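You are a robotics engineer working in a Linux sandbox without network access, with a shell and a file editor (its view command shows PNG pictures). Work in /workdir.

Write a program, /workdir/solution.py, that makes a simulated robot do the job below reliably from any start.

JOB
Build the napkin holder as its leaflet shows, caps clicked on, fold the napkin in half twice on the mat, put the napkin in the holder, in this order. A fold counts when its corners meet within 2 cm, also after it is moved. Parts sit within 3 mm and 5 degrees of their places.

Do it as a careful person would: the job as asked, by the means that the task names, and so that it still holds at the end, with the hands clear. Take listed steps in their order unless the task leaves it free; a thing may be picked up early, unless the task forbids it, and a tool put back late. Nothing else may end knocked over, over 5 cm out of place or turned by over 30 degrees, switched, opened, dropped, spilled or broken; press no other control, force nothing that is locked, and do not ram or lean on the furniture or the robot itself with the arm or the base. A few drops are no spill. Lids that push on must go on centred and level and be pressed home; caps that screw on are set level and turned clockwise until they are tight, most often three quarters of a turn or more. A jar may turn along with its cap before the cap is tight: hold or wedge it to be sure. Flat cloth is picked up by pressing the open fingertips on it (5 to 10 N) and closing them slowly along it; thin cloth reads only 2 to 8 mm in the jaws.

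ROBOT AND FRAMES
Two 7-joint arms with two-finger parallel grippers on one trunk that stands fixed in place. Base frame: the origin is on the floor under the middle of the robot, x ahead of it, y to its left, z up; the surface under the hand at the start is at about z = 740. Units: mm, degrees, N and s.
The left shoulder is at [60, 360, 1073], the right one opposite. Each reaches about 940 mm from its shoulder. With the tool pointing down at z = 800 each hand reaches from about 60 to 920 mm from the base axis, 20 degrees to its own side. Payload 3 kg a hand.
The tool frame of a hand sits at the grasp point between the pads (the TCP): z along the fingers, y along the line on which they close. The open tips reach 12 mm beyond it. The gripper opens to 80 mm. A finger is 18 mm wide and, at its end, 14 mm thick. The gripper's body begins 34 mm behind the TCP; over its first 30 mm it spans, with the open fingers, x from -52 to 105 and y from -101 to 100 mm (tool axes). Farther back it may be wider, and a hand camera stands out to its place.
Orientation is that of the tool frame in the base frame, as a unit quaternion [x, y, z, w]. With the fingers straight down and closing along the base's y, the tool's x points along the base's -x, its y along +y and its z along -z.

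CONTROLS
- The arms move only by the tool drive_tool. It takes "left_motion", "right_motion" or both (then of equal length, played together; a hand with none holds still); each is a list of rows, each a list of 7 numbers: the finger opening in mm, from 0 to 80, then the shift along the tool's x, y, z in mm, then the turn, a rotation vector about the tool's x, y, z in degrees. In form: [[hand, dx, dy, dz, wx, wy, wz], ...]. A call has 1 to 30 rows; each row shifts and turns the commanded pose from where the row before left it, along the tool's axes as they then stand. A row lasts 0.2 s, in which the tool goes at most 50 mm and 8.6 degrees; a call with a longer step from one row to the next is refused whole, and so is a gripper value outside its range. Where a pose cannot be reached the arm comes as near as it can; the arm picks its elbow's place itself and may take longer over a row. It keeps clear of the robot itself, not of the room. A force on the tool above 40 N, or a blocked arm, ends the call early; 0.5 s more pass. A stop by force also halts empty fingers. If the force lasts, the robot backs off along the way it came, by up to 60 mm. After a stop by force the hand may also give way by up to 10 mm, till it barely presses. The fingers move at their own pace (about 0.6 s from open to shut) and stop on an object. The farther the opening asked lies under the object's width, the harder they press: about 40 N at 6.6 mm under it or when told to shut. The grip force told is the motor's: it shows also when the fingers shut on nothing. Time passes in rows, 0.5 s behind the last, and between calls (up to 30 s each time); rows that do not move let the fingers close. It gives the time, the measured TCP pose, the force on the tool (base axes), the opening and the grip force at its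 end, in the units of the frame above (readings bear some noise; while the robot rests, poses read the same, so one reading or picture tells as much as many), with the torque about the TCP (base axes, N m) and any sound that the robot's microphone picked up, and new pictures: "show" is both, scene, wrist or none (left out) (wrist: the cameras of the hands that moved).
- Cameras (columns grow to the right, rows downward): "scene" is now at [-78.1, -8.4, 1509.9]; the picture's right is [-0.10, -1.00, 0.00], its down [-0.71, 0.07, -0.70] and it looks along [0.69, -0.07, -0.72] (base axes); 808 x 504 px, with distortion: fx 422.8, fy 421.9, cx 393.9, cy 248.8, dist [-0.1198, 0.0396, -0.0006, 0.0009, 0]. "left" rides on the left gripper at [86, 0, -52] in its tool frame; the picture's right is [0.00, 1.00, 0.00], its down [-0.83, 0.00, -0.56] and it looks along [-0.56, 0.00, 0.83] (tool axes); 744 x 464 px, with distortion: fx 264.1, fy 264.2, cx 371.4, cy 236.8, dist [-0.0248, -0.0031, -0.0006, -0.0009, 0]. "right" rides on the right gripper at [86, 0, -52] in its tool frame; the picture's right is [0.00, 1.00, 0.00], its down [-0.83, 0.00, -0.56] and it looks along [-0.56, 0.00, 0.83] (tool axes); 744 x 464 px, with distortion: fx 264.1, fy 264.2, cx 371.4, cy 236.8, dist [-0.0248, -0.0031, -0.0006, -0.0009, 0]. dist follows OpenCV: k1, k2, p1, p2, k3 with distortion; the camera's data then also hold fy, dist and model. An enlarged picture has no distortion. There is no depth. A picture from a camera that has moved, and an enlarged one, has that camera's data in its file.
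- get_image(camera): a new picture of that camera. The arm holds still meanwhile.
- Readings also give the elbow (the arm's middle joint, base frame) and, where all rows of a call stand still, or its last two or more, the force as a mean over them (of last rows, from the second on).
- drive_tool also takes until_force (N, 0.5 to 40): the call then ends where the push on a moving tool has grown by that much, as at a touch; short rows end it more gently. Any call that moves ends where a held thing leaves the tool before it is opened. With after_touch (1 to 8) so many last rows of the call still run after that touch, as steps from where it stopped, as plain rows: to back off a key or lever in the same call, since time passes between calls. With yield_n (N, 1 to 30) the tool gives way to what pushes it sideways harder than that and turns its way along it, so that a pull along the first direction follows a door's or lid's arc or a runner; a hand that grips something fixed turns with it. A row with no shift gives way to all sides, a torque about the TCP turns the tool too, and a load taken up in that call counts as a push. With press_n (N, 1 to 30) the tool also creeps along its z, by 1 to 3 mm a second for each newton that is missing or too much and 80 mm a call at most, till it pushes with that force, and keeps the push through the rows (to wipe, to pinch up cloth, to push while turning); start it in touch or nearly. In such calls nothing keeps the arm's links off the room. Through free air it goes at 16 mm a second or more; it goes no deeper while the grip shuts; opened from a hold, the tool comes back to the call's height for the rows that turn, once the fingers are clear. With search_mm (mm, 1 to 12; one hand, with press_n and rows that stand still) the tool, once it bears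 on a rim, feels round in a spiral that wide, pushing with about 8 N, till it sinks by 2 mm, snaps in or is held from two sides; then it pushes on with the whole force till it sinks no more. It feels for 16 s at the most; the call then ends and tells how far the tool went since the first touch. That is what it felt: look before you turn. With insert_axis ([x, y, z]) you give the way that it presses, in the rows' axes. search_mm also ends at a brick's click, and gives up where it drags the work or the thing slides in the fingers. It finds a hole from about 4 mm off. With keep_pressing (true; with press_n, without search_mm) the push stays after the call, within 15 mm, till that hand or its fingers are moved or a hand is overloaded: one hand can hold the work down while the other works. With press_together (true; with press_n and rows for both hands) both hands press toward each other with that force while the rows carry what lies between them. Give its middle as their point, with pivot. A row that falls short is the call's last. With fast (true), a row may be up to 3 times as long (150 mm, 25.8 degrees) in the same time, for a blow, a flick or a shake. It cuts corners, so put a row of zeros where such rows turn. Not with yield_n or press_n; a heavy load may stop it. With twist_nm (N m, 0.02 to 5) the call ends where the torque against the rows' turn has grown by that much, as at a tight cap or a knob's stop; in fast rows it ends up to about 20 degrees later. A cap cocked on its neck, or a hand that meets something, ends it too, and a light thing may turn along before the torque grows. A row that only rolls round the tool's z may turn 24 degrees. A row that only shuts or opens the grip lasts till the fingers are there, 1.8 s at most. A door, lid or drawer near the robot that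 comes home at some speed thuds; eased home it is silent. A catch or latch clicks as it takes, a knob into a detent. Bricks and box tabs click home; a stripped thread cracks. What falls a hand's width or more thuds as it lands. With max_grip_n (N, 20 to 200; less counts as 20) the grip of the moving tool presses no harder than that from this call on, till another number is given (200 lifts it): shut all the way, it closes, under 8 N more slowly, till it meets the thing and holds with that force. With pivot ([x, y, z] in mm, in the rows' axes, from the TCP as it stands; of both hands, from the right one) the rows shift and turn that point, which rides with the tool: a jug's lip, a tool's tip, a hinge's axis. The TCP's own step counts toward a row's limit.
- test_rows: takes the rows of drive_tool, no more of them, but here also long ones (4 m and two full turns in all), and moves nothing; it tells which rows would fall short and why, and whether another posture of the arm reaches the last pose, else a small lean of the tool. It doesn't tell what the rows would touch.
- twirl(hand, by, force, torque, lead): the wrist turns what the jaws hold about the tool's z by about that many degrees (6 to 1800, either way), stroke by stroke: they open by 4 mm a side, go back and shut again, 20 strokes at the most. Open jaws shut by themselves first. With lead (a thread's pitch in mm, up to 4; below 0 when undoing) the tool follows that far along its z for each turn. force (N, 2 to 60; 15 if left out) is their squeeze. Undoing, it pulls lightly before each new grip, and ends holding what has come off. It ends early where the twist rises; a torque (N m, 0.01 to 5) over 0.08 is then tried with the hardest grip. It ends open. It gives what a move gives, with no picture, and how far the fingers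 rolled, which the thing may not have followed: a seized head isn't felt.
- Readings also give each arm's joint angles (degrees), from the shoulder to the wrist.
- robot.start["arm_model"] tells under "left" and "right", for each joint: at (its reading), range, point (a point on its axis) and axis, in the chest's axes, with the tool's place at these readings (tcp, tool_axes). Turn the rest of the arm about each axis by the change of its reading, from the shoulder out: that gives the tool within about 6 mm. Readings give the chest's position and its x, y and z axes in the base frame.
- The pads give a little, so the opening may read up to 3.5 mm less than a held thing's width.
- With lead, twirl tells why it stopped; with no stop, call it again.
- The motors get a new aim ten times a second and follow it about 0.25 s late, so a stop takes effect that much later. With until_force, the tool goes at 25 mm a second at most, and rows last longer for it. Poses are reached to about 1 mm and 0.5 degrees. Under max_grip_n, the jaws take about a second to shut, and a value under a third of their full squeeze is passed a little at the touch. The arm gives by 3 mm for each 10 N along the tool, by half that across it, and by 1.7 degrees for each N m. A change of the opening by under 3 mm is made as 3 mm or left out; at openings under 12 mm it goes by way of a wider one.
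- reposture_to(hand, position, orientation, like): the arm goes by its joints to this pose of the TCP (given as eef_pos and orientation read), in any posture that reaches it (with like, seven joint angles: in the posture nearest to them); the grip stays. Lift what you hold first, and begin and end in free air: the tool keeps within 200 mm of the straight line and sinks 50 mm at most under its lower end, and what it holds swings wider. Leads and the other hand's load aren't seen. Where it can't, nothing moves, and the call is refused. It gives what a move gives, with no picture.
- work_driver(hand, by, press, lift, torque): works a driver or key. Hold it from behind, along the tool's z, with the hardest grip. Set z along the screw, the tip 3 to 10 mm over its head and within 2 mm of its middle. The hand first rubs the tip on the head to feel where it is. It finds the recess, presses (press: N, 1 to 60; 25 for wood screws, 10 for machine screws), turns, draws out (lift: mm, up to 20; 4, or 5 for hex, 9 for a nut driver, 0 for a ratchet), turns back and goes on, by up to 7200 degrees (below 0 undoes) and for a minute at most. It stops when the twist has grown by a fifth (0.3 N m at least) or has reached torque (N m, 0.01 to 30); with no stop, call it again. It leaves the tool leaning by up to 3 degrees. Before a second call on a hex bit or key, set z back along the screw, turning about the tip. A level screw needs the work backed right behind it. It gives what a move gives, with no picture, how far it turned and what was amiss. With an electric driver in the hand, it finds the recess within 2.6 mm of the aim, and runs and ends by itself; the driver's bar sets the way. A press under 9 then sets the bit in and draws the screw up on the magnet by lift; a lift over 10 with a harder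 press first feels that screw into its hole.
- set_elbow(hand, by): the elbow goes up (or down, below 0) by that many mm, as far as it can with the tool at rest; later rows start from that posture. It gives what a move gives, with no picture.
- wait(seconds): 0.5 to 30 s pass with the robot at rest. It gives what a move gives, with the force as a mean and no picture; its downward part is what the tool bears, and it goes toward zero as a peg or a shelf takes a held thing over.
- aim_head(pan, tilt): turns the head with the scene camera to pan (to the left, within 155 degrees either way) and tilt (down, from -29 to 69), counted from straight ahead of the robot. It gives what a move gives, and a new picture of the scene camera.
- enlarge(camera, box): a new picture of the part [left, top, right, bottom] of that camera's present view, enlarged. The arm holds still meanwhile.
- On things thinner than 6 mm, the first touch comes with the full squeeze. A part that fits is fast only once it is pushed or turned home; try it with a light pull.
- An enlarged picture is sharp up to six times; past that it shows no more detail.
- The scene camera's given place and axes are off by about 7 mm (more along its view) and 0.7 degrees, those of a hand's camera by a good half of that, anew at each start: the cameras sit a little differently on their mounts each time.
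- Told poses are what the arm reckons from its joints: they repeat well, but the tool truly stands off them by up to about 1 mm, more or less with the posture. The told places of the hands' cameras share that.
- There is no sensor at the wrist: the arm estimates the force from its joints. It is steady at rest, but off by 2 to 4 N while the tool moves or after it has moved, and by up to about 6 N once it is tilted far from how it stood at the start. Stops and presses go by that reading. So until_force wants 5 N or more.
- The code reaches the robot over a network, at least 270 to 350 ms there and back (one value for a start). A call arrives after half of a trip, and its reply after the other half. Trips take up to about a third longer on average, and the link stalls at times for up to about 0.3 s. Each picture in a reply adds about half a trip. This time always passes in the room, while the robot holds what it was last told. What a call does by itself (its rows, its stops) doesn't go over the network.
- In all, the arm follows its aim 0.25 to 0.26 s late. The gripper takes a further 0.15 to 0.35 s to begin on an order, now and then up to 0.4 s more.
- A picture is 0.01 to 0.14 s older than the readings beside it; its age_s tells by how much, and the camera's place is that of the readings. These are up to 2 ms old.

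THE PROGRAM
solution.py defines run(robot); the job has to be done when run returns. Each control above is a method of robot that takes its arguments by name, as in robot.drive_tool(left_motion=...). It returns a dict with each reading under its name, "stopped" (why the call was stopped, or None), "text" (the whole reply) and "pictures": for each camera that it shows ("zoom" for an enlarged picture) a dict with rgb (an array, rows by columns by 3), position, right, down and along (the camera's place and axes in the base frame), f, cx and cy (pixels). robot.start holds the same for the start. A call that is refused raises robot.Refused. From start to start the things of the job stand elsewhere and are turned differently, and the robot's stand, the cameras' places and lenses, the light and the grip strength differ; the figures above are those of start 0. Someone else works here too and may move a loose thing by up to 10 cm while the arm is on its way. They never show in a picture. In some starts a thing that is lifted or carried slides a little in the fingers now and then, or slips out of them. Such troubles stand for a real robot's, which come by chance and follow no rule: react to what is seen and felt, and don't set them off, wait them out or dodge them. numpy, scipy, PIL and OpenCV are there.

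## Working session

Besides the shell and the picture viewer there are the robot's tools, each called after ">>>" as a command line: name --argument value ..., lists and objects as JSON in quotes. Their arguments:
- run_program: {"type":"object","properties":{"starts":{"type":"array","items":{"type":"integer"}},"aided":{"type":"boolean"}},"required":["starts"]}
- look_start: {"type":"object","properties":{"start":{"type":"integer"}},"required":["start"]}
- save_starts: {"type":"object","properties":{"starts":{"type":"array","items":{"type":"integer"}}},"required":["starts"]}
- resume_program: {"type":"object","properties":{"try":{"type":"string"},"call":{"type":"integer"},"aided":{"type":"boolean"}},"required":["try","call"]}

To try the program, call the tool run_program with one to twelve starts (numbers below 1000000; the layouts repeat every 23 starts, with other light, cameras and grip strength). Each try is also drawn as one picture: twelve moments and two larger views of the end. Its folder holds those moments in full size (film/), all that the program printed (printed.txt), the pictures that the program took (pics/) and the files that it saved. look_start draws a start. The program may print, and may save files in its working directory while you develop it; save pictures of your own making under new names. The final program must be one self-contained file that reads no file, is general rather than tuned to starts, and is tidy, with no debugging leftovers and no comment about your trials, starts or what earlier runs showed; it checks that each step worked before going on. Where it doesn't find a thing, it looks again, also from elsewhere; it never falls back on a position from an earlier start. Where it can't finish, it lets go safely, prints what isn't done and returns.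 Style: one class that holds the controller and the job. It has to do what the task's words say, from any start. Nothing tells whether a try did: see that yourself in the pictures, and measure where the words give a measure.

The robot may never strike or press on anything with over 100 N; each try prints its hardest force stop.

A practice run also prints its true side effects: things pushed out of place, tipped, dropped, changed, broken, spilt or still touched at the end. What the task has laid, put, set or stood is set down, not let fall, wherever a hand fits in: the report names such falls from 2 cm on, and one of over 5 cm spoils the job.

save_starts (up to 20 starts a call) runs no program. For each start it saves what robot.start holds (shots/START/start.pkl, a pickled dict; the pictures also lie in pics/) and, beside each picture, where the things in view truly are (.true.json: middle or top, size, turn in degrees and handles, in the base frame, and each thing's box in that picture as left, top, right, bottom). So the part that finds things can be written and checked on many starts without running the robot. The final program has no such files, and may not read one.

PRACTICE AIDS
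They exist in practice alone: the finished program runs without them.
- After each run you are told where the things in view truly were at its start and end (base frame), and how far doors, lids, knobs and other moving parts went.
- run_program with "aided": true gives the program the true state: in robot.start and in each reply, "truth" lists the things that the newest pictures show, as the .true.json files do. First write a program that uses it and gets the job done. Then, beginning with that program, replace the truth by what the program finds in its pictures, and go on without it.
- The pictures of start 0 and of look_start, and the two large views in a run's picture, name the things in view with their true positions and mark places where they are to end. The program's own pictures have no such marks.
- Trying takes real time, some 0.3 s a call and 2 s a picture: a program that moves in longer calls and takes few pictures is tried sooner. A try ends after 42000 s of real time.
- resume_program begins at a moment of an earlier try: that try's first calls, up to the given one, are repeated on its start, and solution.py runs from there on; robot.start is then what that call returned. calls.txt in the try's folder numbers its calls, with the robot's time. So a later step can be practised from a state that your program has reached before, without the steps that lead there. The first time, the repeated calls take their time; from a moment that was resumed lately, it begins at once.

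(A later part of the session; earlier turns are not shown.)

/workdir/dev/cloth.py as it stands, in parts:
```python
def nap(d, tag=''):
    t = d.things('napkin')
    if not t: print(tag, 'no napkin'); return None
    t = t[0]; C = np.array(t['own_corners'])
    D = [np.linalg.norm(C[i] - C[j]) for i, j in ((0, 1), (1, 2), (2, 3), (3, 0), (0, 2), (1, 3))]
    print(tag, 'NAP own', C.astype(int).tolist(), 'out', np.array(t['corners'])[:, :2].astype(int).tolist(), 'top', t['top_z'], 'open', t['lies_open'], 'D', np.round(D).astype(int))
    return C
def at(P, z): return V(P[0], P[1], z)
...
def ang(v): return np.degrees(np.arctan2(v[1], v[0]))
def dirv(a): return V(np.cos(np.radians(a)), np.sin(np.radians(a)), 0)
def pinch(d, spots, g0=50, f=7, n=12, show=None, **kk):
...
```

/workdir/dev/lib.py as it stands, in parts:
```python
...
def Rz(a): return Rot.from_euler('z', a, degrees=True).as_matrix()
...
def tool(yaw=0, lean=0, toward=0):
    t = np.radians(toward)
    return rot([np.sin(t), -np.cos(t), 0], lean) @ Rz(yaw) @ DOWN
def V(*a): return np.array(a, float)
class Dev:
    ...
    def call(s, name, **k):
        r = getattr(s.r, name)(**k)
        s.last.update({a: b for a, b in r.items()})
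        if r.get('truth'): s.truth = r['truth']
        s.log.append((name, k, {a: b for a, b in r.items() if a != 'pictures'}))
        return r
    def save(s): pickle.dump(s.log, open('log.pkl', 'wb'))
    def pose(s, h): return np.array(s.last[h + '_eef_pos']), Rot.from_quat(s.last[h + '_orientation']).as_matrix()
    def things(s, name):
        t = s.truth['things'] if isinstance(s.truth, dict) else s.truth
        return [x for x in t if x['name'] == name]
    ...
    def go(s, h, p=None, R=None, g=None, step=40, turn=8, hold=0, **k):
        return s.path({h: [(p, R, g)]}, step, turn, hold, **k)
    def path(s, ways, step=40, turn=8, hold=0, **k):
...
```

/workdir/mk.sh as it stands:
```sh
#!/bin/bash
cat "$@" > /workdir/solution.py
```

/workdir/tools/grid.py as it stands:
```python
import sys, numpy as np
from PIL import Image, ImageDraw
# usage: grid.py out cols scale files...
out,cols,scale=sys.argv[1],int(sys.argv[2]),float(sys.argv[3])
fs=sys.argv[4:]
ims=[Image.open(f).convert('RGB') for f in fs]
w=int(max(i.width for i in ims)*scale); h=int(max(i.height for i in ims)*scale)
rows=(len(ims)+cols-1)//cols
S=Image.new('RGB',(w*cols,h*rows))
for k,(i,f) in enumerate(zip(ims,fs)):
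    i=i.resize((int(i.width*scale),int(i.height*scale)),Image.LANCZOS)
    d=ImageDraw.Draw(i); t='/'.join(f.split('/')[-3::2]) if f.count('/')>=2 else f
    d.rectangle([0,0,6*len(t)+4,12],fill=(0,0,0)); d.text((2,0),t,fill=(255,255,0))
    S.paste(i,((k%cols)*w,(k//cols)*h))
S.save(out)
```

View /workdir/v/a.png

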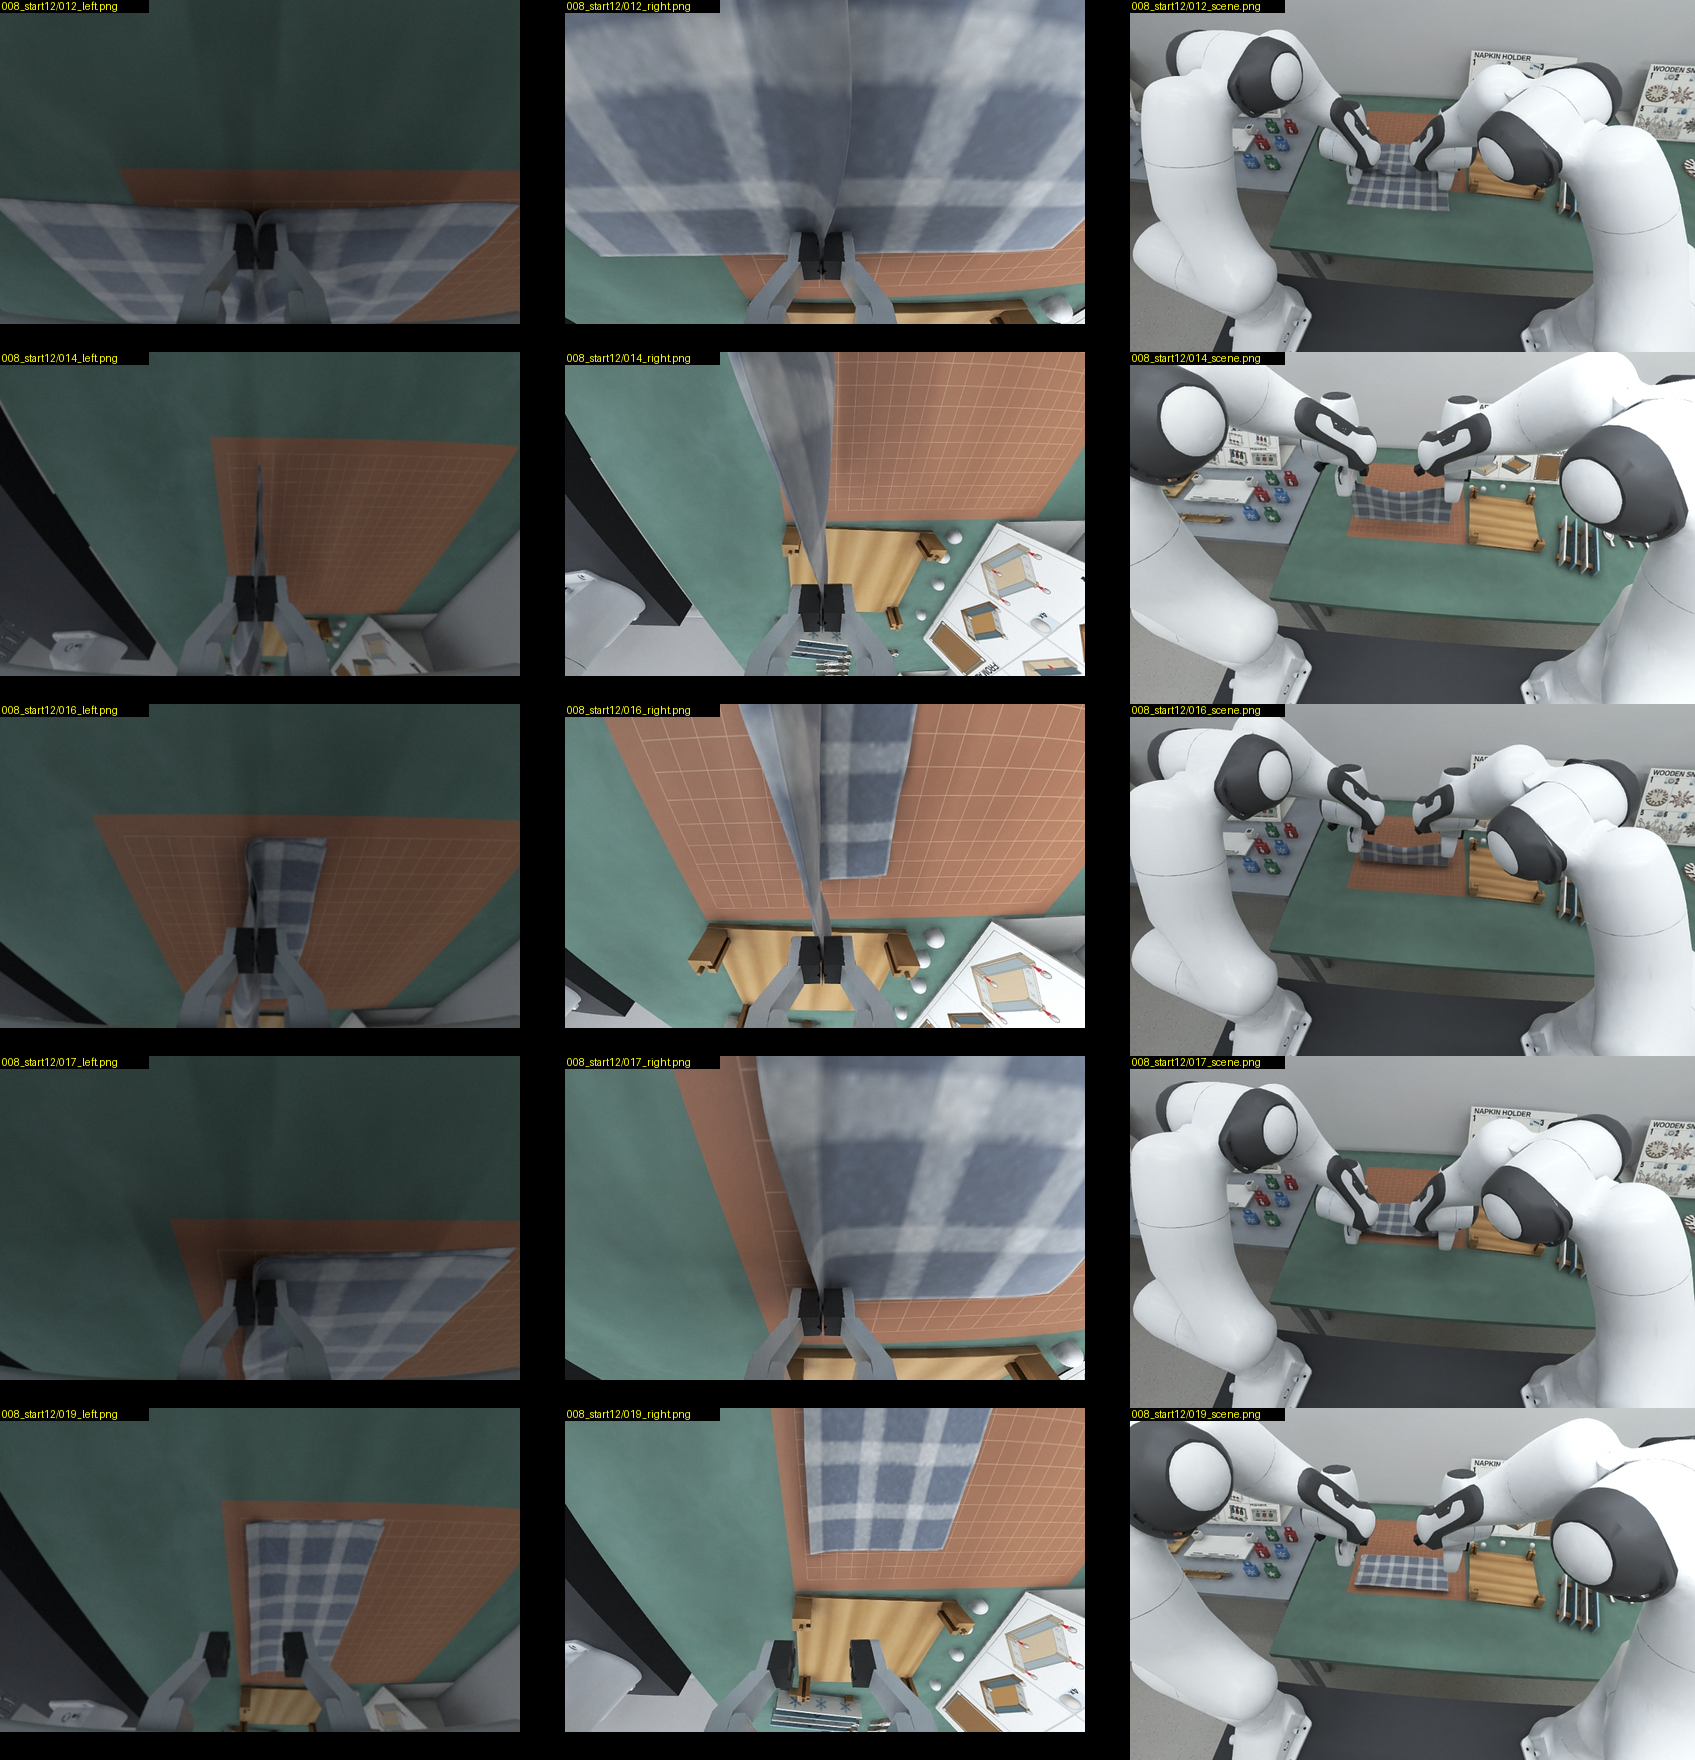

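```bash
cd /workdir; cat > dev/e6.py <<'E'
def run(robot):
    d = Dev(robot)
    nap(d)
    d.go('right', V(380, -450, 1000), tool(0))
    d.go('left', V(560, 150, 900), tool(0), show='both')
    O = np.array(d.things('napkin')[0]['corners'])
    c = O.mean(0)
    pinch(d, {'left': (c, tool(0))}, g0=70, n=16, show='both'); nap(d)
    def one(*ways, **k): 
        r = d.path({'left': [(at(c + V(0, x, 0), z), None, None) for x, z in ways]}, **k); nap(d, '#%d w %s' % (len(d.log), r['left_width']))
    one((0, 850), step=15, show='both')
    one((0, 935), step=15, show='both')
    one((90, 935), step=15, hold=3, show='both')
    one((75, 905), (20, 840), step=10, show='both')
    one((-60, 775), (-80, 760), step=10, show='both')
    d.go('left', g=25, hold=2)
    d.go('left', at(c, 900), show='both'); nap(d)
    d.save()
E
./mk.sh dev/lib.py dev/cloth.py dev/e6.py
```

```text
(no output)
```

>>> resume_program --try "008_start12" --call 16 --aided true

```text
start 12: the program ran to its end; ended at 95 s after 12 calls; force stops 0; side effects: none; picture: runs/009_start12/film.png
truly, at the start (base frame, mm): holder middle [615.0, -285.0, 768.0], turned 86.0 degrees; snowflake panel middle [530.0, -481.0, 764.0], turned -18.0 degrees; lettered panel middle [519.0, -516.0, 764.0], turned -18.0 degrees; snowflake panel middle [509.0, -550.0, 764.0], turned -18.0 degrees; lettered panel middle [498.0, -584.0, 764.0], turned -18.0 degrees; snow cap middle [782.0, -181.0, 750.0], turned -86.0 degrees; snow cap middle [780.0, -228.0, 750.0], turned -61.0 degrees; snow cap middle [799.0, -310.0, 750.0], turned -96.0 degrees; snow cap middle [798.0, -431.0, 750.0], turned 54.0 degrees; napkin middle [750.0, 99.0, 741.0], its own corners [[564.0, 245.0, 741.0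], [601.0, -86.0, 741.0], [935.0, -42.0, 741.0], [899.0, 275.0, 741.0]], 98% lying open; mat top [710.0, 60.0, 740.0], turned 90.0 degrees; holder top [615.0, -285.0, 748.0], turned -94.0 degrees; panel rest middle [514.0, -533.0, 748.0], turned -108.0 degrees; long snowflake arm middle [585.0, -672.0, 746.0], turned -3.0 degrees; long snowflake arm middle [585.0, -738.0, 746.0], turned 1.0 degrees; long snowflake arm middle [735.0, -672.0, 746.0], turned 3.0 degrees
truly, at the end (base frame, mm): holder middle [615.0, -285.0, 768.0], turned 86.0 degrees; snowflake panel middle [530.0, -481.0, 764.0], turned -18.0 degrees; lettered panel middle [519.0, -516.0, 764.0], turned -18.0 degrees; snowflake panel middle [509.0, -550.0, 764.0], turned -18.0 degrees; lettered panel middle [498.0, -584.0, 764.0], turned -18.0 degrees; snow cap middle [782.0, -181.0, 750.0], turned -86.0 degrees; snow cap middle [780.0, -228.0, 750.0], turned -61.0 degrees; snow cap middle [799.0, -310.0, 750.0], turned -96.0 degrees; snow cap middle [798.0, -431.0, 750.0], turned 54.0 degrees; napkin middle [607.0, 57.0, 746.0], its own corners [[672.0, 171.0, 741.0], [684.0, 113.0, 741.0], [698.0, 99.0, 741.0], [696.0, 110.0, 741.0]], 27% lying open; mat top [710.0, 60.0, 740.0], turned 90.0 degrees; holder top [615.0, -285.0, 748.0], turned -94.0 degrees; panel rest middle [514.0, -533.0, 748.0], turned -108.0 degrees; long snowflake arm middle [585.0, -672.0, 746.0], turned -3.0 degrees; long snowflake arm middle [585.0, -738.0, 746.0], turned 1.0 degrees
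 NAP own [[689, 253, 741], [689, -86, 741], [695, -84, 741], [692, 244, 742]] out [[527, 248], [527, -84], [695, -84], [689, 253]] top 755.0 open 0.5 D [339   6 328  10 337 330]
PINCH #5 t=73.7 (32) left [609.9, 82.9, 754.7] off [ 0.4 -0.3] F [-0.1, -1.0, 7.0] w 4.7 12.8 None
 NAP own [[688, 232, 741], [689, -55, 741], [694, -53, 741], [693, 211, 741]] out [[537, 223], [526, -52], [694, -53], [688, 232]] top 777.0 open 0.41 D [287   5 264  22 285 266]
#6 w 4.7 NAP own [[691, 178, 741], [695, 19, 741], [701, 22, 741], [697, 148, 741]] out [[541, 188], [534, -6], [701, 22], [691, 178]] top 853.0 open 0.26 D [159   7 126  31 156 129]
#7 w 4.7 NAP own [[672, 98, 745], [675, 92, 779], [685, 86, 786], [664, 129, 786]] out [[534, 59], [666, 59], [674, 129], [571, 140]] top 937.0 open 0.09 D [35 14 48 52 45 39]
#8 w 4.7 NAP own [[666, 196, 747], [671, 182, 779], [683, 180, 788], [660, 222, 787]] out [[572, 229], [534, 150], [666, 152], [674, 220]] top 939.0 open 0.08 D [35 15 48 48 47 42]
#9 w 4.7 NAP own [[676, 176, 741], [686, 122, 742], [700, 107, 741], [663, 144, 757]] out [[531, 177], [533, 58], [694, 63], [676, 176]] top 845.0 open 0.16 D [55 21 55 38 73 35]
#10 w 4.7 NAP own [[672, 171, 741], [684, 114, 741], [698, 99, 741], [693, 108, 741]] out [[531, -10], [681, -22], [672, 171], [549, 160]] top 777.0 open 0.25 D [58 21 10 66 77 11]
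 NAP own [[672, 171, 741], [684, 113, 741], [698, 99, 741], [696, 110, 741]] out [[523, -21], [684, -25], [672, 171], [540, 160]] top 772.0 open 0.27 D [59 20 11 66 77 12]
```

```bash
cd /workdir; R=runs/009_start12; P=$R/pics; python3 tools/grid.py v/a.png 4 0.6 $(ls $P/*.png | tail -16)
```

```text
(no output)
```

View /workdir/v/a.png

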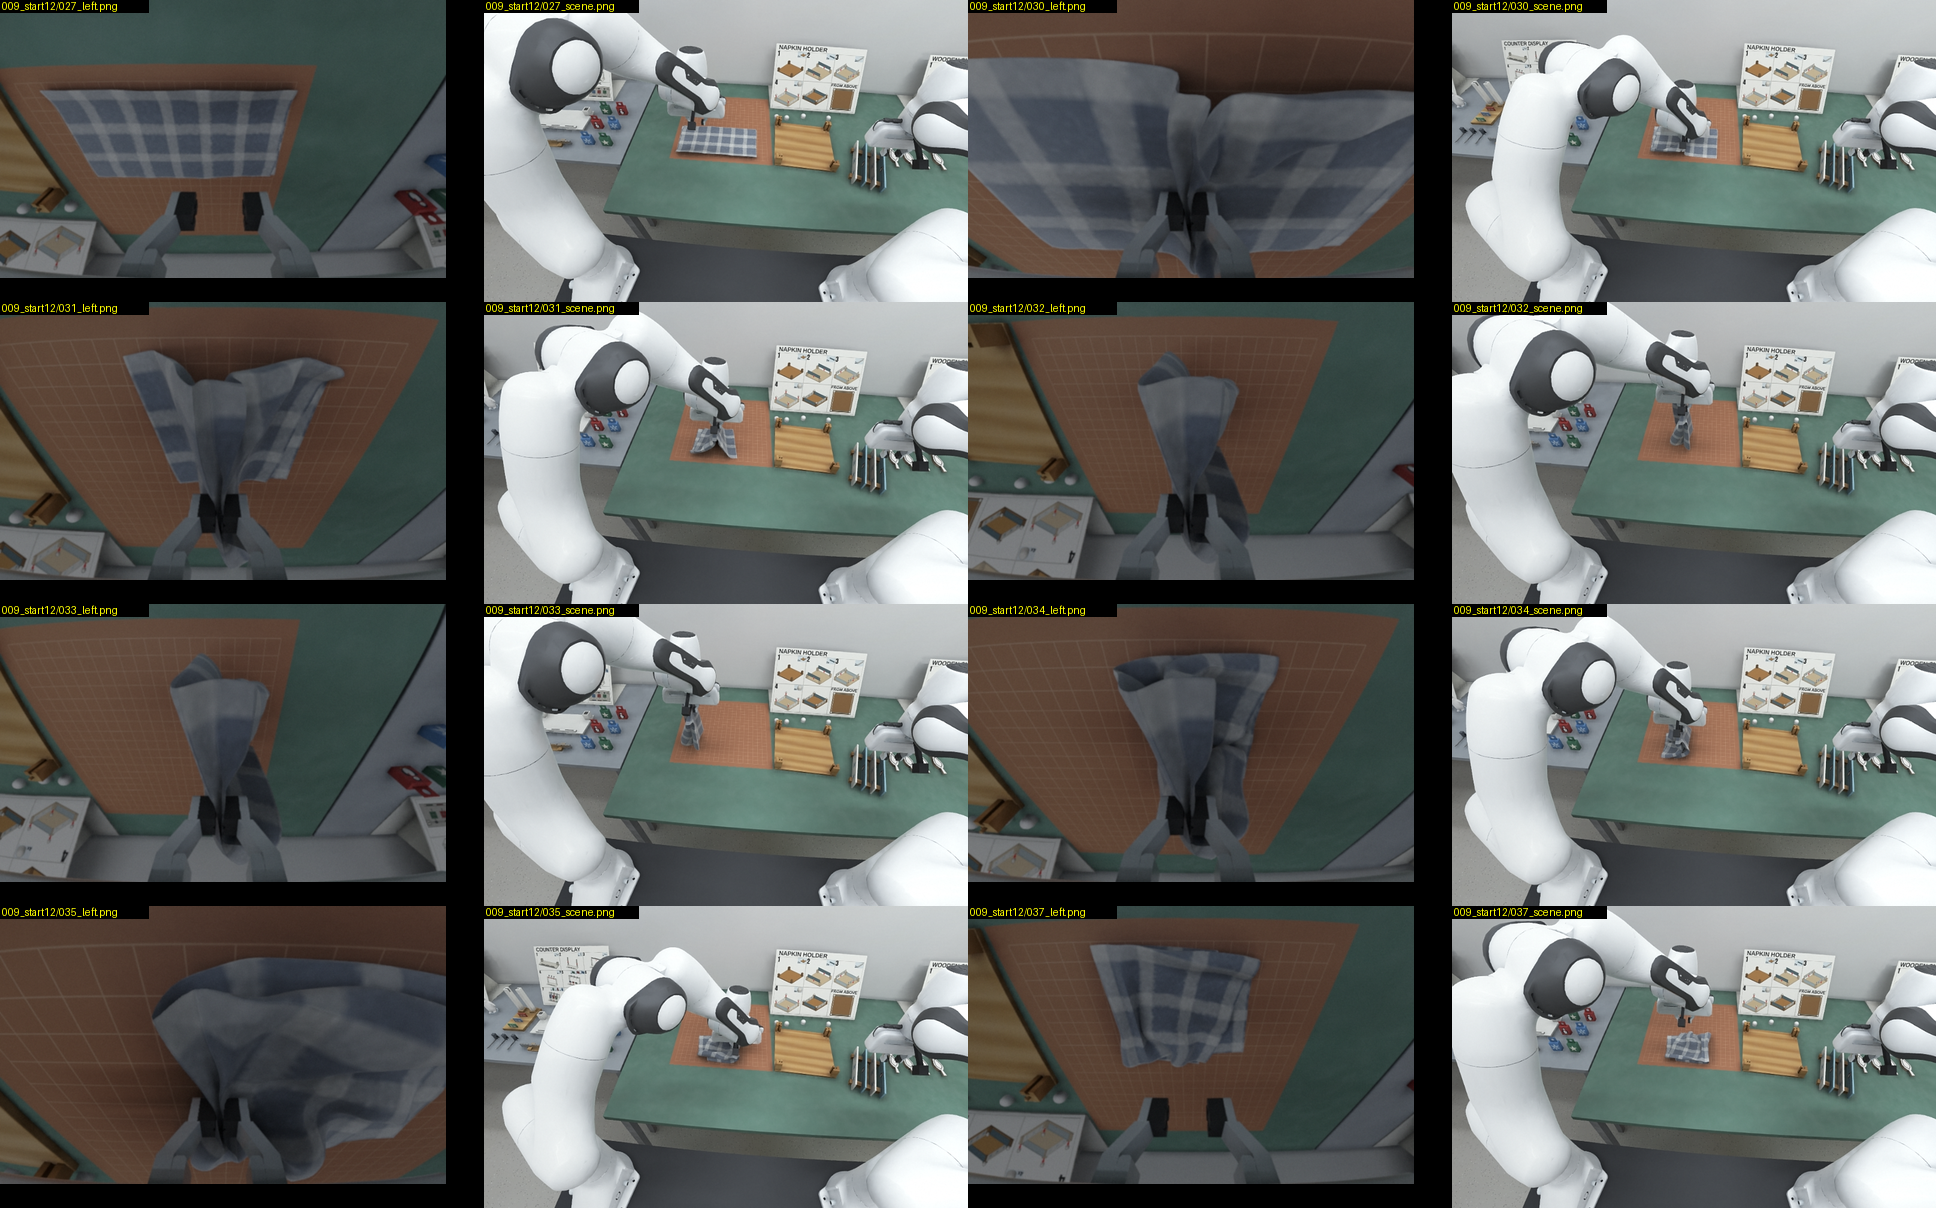

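```bash
cd /workdir; cat >> dev/cloth.py <<'E'
BOTH = ('left', 'right')
def pair(c, phi, half, z, tilt=0, flipl=False, flipr=False):
    v = dirv(phi)
    return {'left': (at(c + half * v, z), tool(phi - 180 + 180 * flipl, tilt, phi + 180)), 'right': (at(c - half * v, z), tool(phi + 180 * flipr, tilt, phi))}
def carry(d, poses, g=None, **k):
    r = d.path({h: [(p[h][0], p[h][1], g) for p in poses] for h in BOTH}, **k)
    if 'show' in k: nap(d, '#%d w %s %s' % (len(d.log), r['left_width'], r['right_width']))
    for l in r['text'].split('\n'):
        if 'reach' in l or 'clear' in l: print('   ', l)
    return r
def joints(d): print('J', d.last['left_joint angles'], d.last['right_joint angles'])
E
cat > dev/e7.py <<'E'
def run(robot):
    d = Dev(robot)
    nap(d)
    O = np.array(d.things('napkin')[0]['corners']); c = O.mean(0)
    off = {'left': V(-60, 140, 0), 'right': V(60, -140, 0)}
    def P(c, a, z): return {h: (at(c + Rz(a) @ off[h], z[h] if isinstance(z, dict) else z), tool((-30 if h == 'left' else 40) + a)) for h in BOTH}
    carry(d, [P(c, 0, 900), P(c, 0, 775), P(c, 0, 757)], g=20)
    r = d.call('drive_tool', left_motion=[[20, 0, 0, 0, 0, 0, 0]] * 5, right_motion=[[20, 0, 0, 0, 0, 0, 0]] * 5, press_n=4)
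    z = {h: d.pose(h)[0][2] for h in BOTH}; print(z)
    c2 = V(550, 90, 0)
    carry(d, [P(c + (c2 - c) * t, -75 * t, z) for t in np.linspace(0, 1, 11)[1:]], step=25, press_n=4, show='scene'); joints(d)
    carry(d, [P(c2, -75, 880)], show='both'); joints(d)
    O = np.array(d.things('napkin')[0]['corners']); c = O.mean(0)
    carry(d, [pair(c, 105, 150, 880)], g=50, show='both'); joints(d)
    carry(d, [pair(c, 105, 100, 860)], g=50); joints(d)
    carry(d, [pair(c, 105, 68, 830)], g=50, show='both'); joints(d)
    carry(d, [pair(c, 105, 68, 780)], g=50, show='both'); joints(d)
    d.save()
E
./mk.sh dev/lib.py dev/cloth.py dev/e7.py
```

```text
(no output)
```

>>> resume_program --try "008_start12" --call 16 --aided true

```text
start 12: the program ran to its end; ended at 77 s after 8 calls; force stops 0; side effects: none; picture: runs/010_start12/film.png
truly, at the start (base frame, mm): holder middle [615.0, -285.0, 768.0], turned 86.0 degrees; snowflake panel middle [530.0, -481.0, 764.0], turned -18.0 degrees; lettered panel middle [519.0, -516.0, 764.0], turned -18.0 degrees; snowflake panel middle [509.0, -550.0, 764.0], turned -18.0 degrees; lettered panel middle [498.0, -584.0, 764.0], turned -18.0 degrees; snow cap middle [782.0, -181.0, 750.0], turned -86.0 degrees; snow cap middle [780.0, -228.0, 750.0], turned -61.0 degrees; snow cap middle [799.0, -310.0, 750.0], turned -96.0 degrees; snow cap middle [798.0, -431.0, 750.0], turned 54.0 degrees; napkin middle [750.0, 99.0, 741.0], its own corners [[564.0, 245.0, 741.0], [601.0, -86.0, 741.0], [935.0, -42.0, 741.0], [899.0, 275.0, 741.0]], 98% lying open; mat top [710.0, 60.0, 740.0], turned 90.0 degrees; holder top [615.0, -285.0, 748.0], turned -94.0 degrees; panel rest middle [514.0, -533.0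, 748.0], turned -108.0 degrees; long snowflake arm middle [585.0, -672.0, 746.0], turned -3.0 degrees; long snowflake arm middle [585.0, -738.0, 746.0], turned 1.0 degrees; long snowflake arm middle [735.0, -672.0, 746.0], turned 3.0 degrees
truly, at the end (base frame, mm): holder middle [615.0, -285.0, 768.0], turned 86.0 degrees; snowflake panel middle [530.0, -481.0, 764.0], turned -18.0 degrees; lettered panel middle [519.0, -516.0, 764.0], turned -18.0 degrees; snowflake panel middle [509.0, -550.0, 764.0], turned -18.0 degrees; snow cap middle [780.0, -228.0, 750.0], turned -61.0 degrees; napkin middle [548.0, 84.0, 741.0], its own corners [[734.0, 58.0, 741.0], [409.0, -38.0, 741.0], [411.0, -41.0, 741.0], [726.0, 53.0, 742.0]], 52% lying open; mat top [710.0, 60.0, 740.0], turned 90.0 degrees; holder top [615.0, -285.0, 748.0], turned -94.0 degrees; star ornament pack middle [550.0, 560.0, 778.0], turned -90.0 degrees; snowflake ornament pack middle [650.0, 560.0, 778.0], turned -84.0 degrees
 NAP own [[689, 253, 741], [689, -86, 741], [695, -84, 741], [692, 244, 742]] out [[527, 248], [527, -84], [695, -84], [689, 253]] top 755.0 open 0.5 D [339   6 328  10 337 330]
{'left': np.float64(754.8), 'right': np.float64(753.5)}
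#3 w 19.8 19.8 NAP own [[734, 58, 741], [408, -37, 740], [410, -40, 741], [726, 53, 742]] out [[363, 120], [410, -40], [734, 58], [685, 214]] top 744.0 open 0.52 D [340   4 329   9 338 330]
J [2.3, 44.4, 13.9, 104.8, -18.0, 33.3, -77.3] [66.3, 32.9, -18.4, 130.8, 29.2, 20.0, 57.8]
#4 w 19.8 20.1 NAP own [[734, 58, 741], [409, -38, 741], [411, -41, 741], [726, 53, 742]] out [[363, 120], [411, -41], [734, 58], [685, 215]] top 744.0 open 0.52 D [339   4 329   9 338 330]
J [-1.7, 30.1, 18.9, 108.3, -13.1, 43.7, -80.4] [75.1, 14.6, -30.5, 134.4, 13.5, 33.8, 68.9]
#5 w 49.9 49.9 NAP own [[734, 58, 741], [409, -38, 741], [411, -41, 741], [726, 53, 742]] out [[363, 120], [411, -41], [734, 58], [685, 215]] top 744.0 open 0.52 D [339   4 329   9 338 330]
J [-2.4, 6.3, 17.7, 144.0, -4.2, 29.8, -56.6] [38.1, 24.9, -8.5, 114.8, 6.0, 40.5, -79.2]
J [1.8, 13.5, 18.1, 138.2, -8.5, 29.6, -48.0] [43.0, 29.4, -8.9, 111.0, 6.5, 40.0, -74.6]
#7 w 49.9 49.9 NAP own [[734, 58, 741], [409, -38, 741], [411, -41, 741], [726, 53, 742]] out [[363, 120], [411, -41], [734, 58], [685, 215]] top 744.0 open 0.52 D [339   4 329   9 338 330]
J [-3.5, 21.4, 25.2, 133.8, -19.2, 28.3, -37.6] [44.6, 34.2, -7.8, 108.2, 6.8, 38.0, -72.5]
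#8 w 49.9 49.9 NAP own [[734, 58, 741], [409, -38, 741], [411, -41, 741], [726, 53, 742]] out [[363, 120], [411, -41], [734, 58], [685, 215]] top 744.0 open 0.52 D [339   4 329   9 338 330]
J [0.4, 28.7, 19.9, 132.3, -25.1, 22.1, -33.5] [43.2, 40.3, -6.3, 106.3, 7.5, 34.0, -73.1]
```

```bash
cd /workdir; R=runs/010_start12; P=$R/pics; python3 tools/grid.py v/a.png 3 0.75 $(ls $P/*.png | tail -12 | sed -n '1,6p;10,12p')
cat > dev/e8.py <<'E'
def run(robot):
    d = Dev(robot)
    nap(d)
    O = np.array([[363, 120, 0], [410, -39.5, 0], [730, 55.5, 0], [685, 215, 0]], float)
    a, b = (O[0] + O[3]) / 2, (O[1] + O[2]) / 2; c = (a + b) / 2; phi = ang(a - b); half = np.linalg.norm(a - b) / 2 - 16
    print(c, phi, half)
    pinch(d, pair(c, phi, half, 0), g0=60, n=14, show='both'); nap(d); joints(d)
    carry(d, [pair(c, phi, half, 850)], step=15, show='both')
    carry(d, [pair(c, phi, half, 945)], step=15, show='both')
    c = V(540, 80, 0); u = V(1, 0, 0)
    carry(d, [pair(c + u * 150, 90, half, 945)], step=15, hold=3, show='both'); joints(d)
    carry(d, [pair(c + u * 145, 90, half, 905), pair(c + u * 90, 90, half, 840)], step=10, show='both')
    carry(d, [pair(c + u * 15, 90, half, 775), pair(c, 90, half, 760)], step=10, show='both')
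    d.path({h: [(None, None, 30)] for h in BOTH}, hold=2)
    carry(d, [pair(c, 90, half, 820), pair(c, 90, 150, 900)], show='both')
    d.save()
E
./mk.sh dev/lib.py dev/cloth.py dev/e8.py
```

```text
(no output)
```

View /workdir/v/a.png

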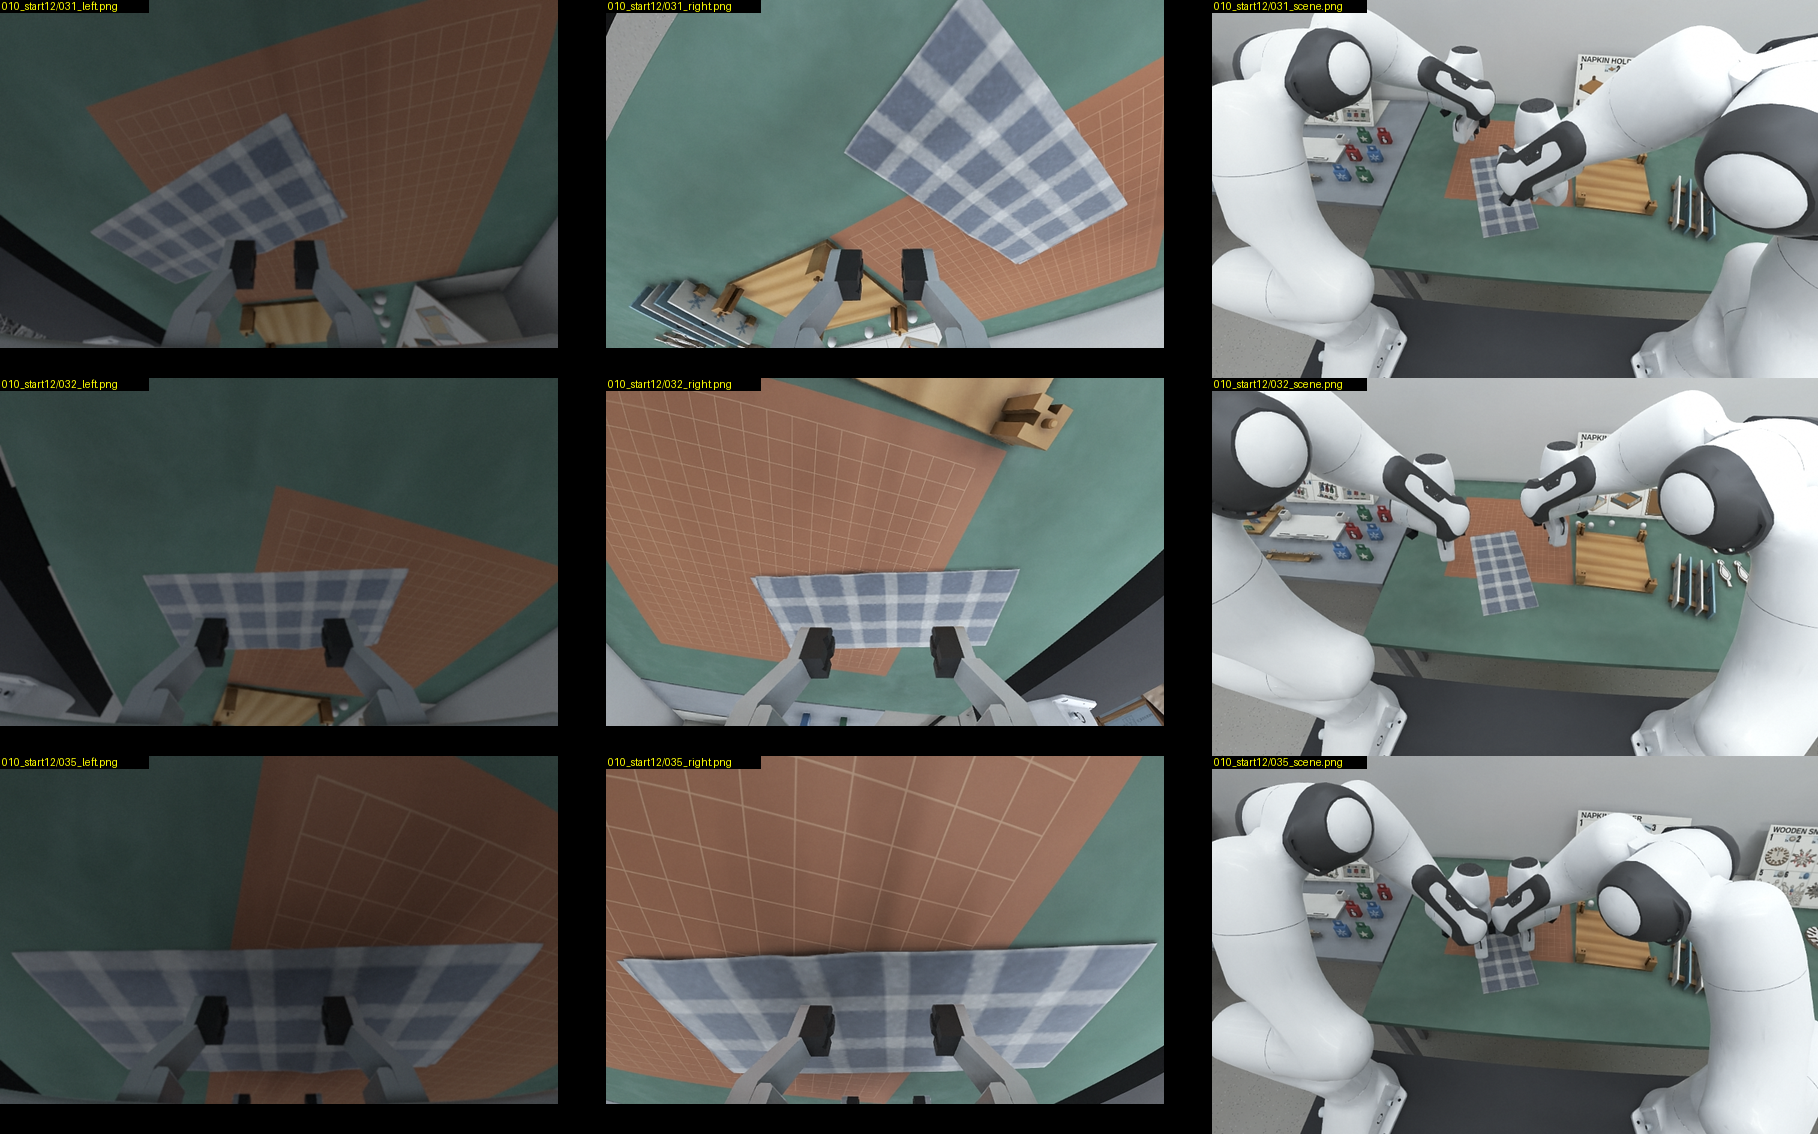

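>>> resume_program --try "010_start12" --call 24 --aided true

```text
start 12: the program ran to its end; ended at 118 s after 10 calls; force stops 0; side effects: none; picture: runs/011_start12/film.png
truly, at the start (base frame, mm): holder middle [615.0, -285.0, 768.0], turned 86.0 degrees; snowflake panel middle [530.0, -481.0, 764.0], turned -18.0 degrees; lettered panel middle [519.0, -516.0, 764.0], turned -18.0 degrees; snowflake panel middle [509.0, -550.0, 764.0], turned -18.0 degrees; lettered panel middle [498.0, -584.0, 764.0], turned -18.0 degrees; snow cap middle [782.0, -181.0, 750.0], turned -86.0 degrees; snow cap middle [780.0, -228.0, 750.0], turned -61.0 degrees; snow cap middle [799.0, -310.0, 750.0], turned -96.0 degrees; snow cap middle [798.0, -431.0, 750.0], turned 54.0 degrees; napkin middle [750.0, 99.0, 741.0], its own corners [[564.0, 245.0, 741.0], [601.0, -86.0, 741.0], [935.0, -42.0, 741.0], [899.0, 275.0, 741.0]], 98% lying open; mat top [710.0, 60.0, 740.0], turned 90.0 degrees; holder top [615.0, -285.0, 748.0], turned -94.0 degrees; panel rest middle [514.0, -533.0, 748.0], turned -108.0 degrees; long snowflake arm middle [585.0, -672.0, 746.0], turned -3.0 degrees; long snowflake arm middle [585.0, -738.0, 746.0], turned 1.0 degrees; long snowflake arm middle [735.0, -672.0, 746.0], turned 3.0 degrees
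truly, at the end (base frame, mm): holder middle [615.0, -285.0, 768.0], turned 86.0 degrees; snowflake panel middle [530.0, -481.0, 764.0], turned -18.0 degrees; lettered panel middle [519.0, -516.0, 764.0], turned -18.0 degrees; snowflake panel middle [509.0, -550.0, 764.0], turned -18.0 degrees; lettered panel middle [498.0, -584.0, 764.0], turned -18.0 degrees; snow cap middle [782.0, -181.0, 750.0], turned -86.0 degrees; snow cap middle [799.0, -310.0, 750.0], turned -96.0 degrees; snow cap middle [798.0, -431.0, 750.0], turned 54.0 degrees; napkin middle [609.0, 93.0, 748.0], its own corners [[720.0, 54.0, 741.0], [638.0, 106.0, 740.0], [661.0, 8.0, 741.0], [685.0, 3.0, 741.0]], 28% lying open; mat top [710.0, 60.0, 740.0], turned 90.0 degrees; holder top [615.0, -285.0, 748.0], turned -94.0 degrees; star ornament pack middle [550.0, 560.0, 778.0], turned -90.0 degrees; snowflake ornament pack middle [650.0, 560.0, 778.0], turned -84.0 degrees; penguin ornament pack middle [750.0, 560.0, 778.0], turned -87.0 degrees
 NAP own [[734, 58, 741], [409, -38, 741], [411, -41, 741], [726, 53, 742]] out [[363, 120], [411, -41], [734, 58], [685, 215]] top 744.0 open 0.52 D [339   4 329   9 338 330]
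[547.   87.8   0. ] 106.08762758107312 67.00037650517014
PINCH #3 t=93.7 (50) left [529.4, 150.8, 754.3] off [ 1.  -1.3] F [-0.2, -1.4, 8.7] w 2.2 44.4 None
PINCH #3 t=93.7 (50) right [566.3, 24.4, 752.9] off [0.7 1. ] F [-1.3, 1.4, 7.2] w 1.9 44.2 None
 NAP own [[723, 64, 741], [422, -24, 741], [432, -24, 741], [710, 54, 742]] out [[407, 142], [422, -24], [723, 64], [661, 214]] top 762.0 open 0.44 D [314  10 289  16 304 298]
J [3.5, 32.5, 16.8, 130.8, -27.3, 19.8, -30.1] [42.1, 43.8, -4.9, 105.0, 6.7, 31.4, -73.1]
#4 w 2.2 1.9 NAP own [[667, 43, 741], [472, -7, 741], [484, -7, 742], [653, 34, 742]] out [[429, 147], [472, -7], [667, 43], [619, 197]] top 853.0 open 0.3 D [201  12 174  17 190 186]
#5 w 2.2 1.9 NAP own [[564, 76, 741], [527, 79, 741], [550, 18, 784], [580, 15, 786]] out [[469, 119], [566, 9], [580, 15], [539, 173]] top 950.0 open 0.08 D [37 78 30 77 74 94]
#6 w 2.2 1.9 NAP own [[700, 68, 741], [668, 88, 741], [676, 12, 784], [706, 0, 785]] out [[628, 131], [687, -3], [706, 0], [710, 164]] top 949.0 open 0.09 D [ 38  88  32  81  75 105]
J [-30.4, 47.4, 62.3, 96.1, -45.8, 65.6, -45.4] [37.6, 40.7, -9.8, 77.8, 7.4, 62.2, -63.3]
#7 w 2.2 1.9 NAP own [[742, 51, 741], [653, 105, 740], [666, 10, 741], [717, -2, 741]] out [[617, 160], [604, 5], [717, -2], [711, 158]] top 846.0 open 0.19 D [104  96  52  59  86 125]
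#8 w 2.2 1.9 NAP own [[720, 55, 741], [639, 106, 741], [662, 8, 741], [686, 4, 741]] out [[540, 161], [527, 0], [686, 4], [679, 177]] top 783.0 open 0.27 D [ 96 101  24  61  75 112]
#10 w 30.4 29.8 NAP own [[720, 54, 741], [638, 106, 740], [661, 8, 741], [685, 3, 741]] out [[535, 161], [520, 4], [685, 3], [679, 176]] top 782.0 open 0.28 D [ 97 101  25  62  75 113]
```

```bash
cd /workdir; R=runs/011_start12; P=$R/pics; python3 tools/grid.py v/a.png 3 0.75 $(ls $P/*.png | tail -21 | sed -n '1,9p')
cat > dev/e9.py <<'E'
G0, F, N = 80, 8, 18
def run(robot):
    d = Dev(robot)
    nap(d)
    O = np.array([[363, 120, 0], [410, -39.5, 0], [730, 55.5, 0], [685, 215, 0]], float)
    a, b = (O[0] + O[3]) / 2, (O[1] + O[2]) / 2; c = (a + b) / 2; phi = ang(a - b); half = np.linalg.norm(a - b) / 2 - 16
    pinch(d, pair(c, phi, half, 0), g0=G0, n=N, f=F, show='both'); nap(d); joints(d)
    carry(d, [pair(c, phi, half, 850)], step=15, show='both')
    carry(d, [pair(c, phi, half, 945)], step=15, show='both')
    c = V(540, 80, 0); u = V(1, 0, 0)
    carry(d, [pair(c + u * 150, 90, half, 945)], step=15, hold=3, show='both'); joints(d)
    carry(d, [pair(c + u * 145, 90, half, 895), pair(c + u * 90, 90, half, 830)], step=10, show='both')
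    carry(d, [pair(c + u * 25, 90, half, 775), pair(c, 90, half, 760)], step=10, show='both')
    d.path({h: [(None, None, 30)] for h in BOTH}, hold=2)
    carry(d, [pair(c, 90, half, 820), pair(c, 90, 150, 900)], show='both')
    d.save()
E
./mk.sh dev/lib.py dev/cloth.py dev/e9.py
```

```text
(no output)
```

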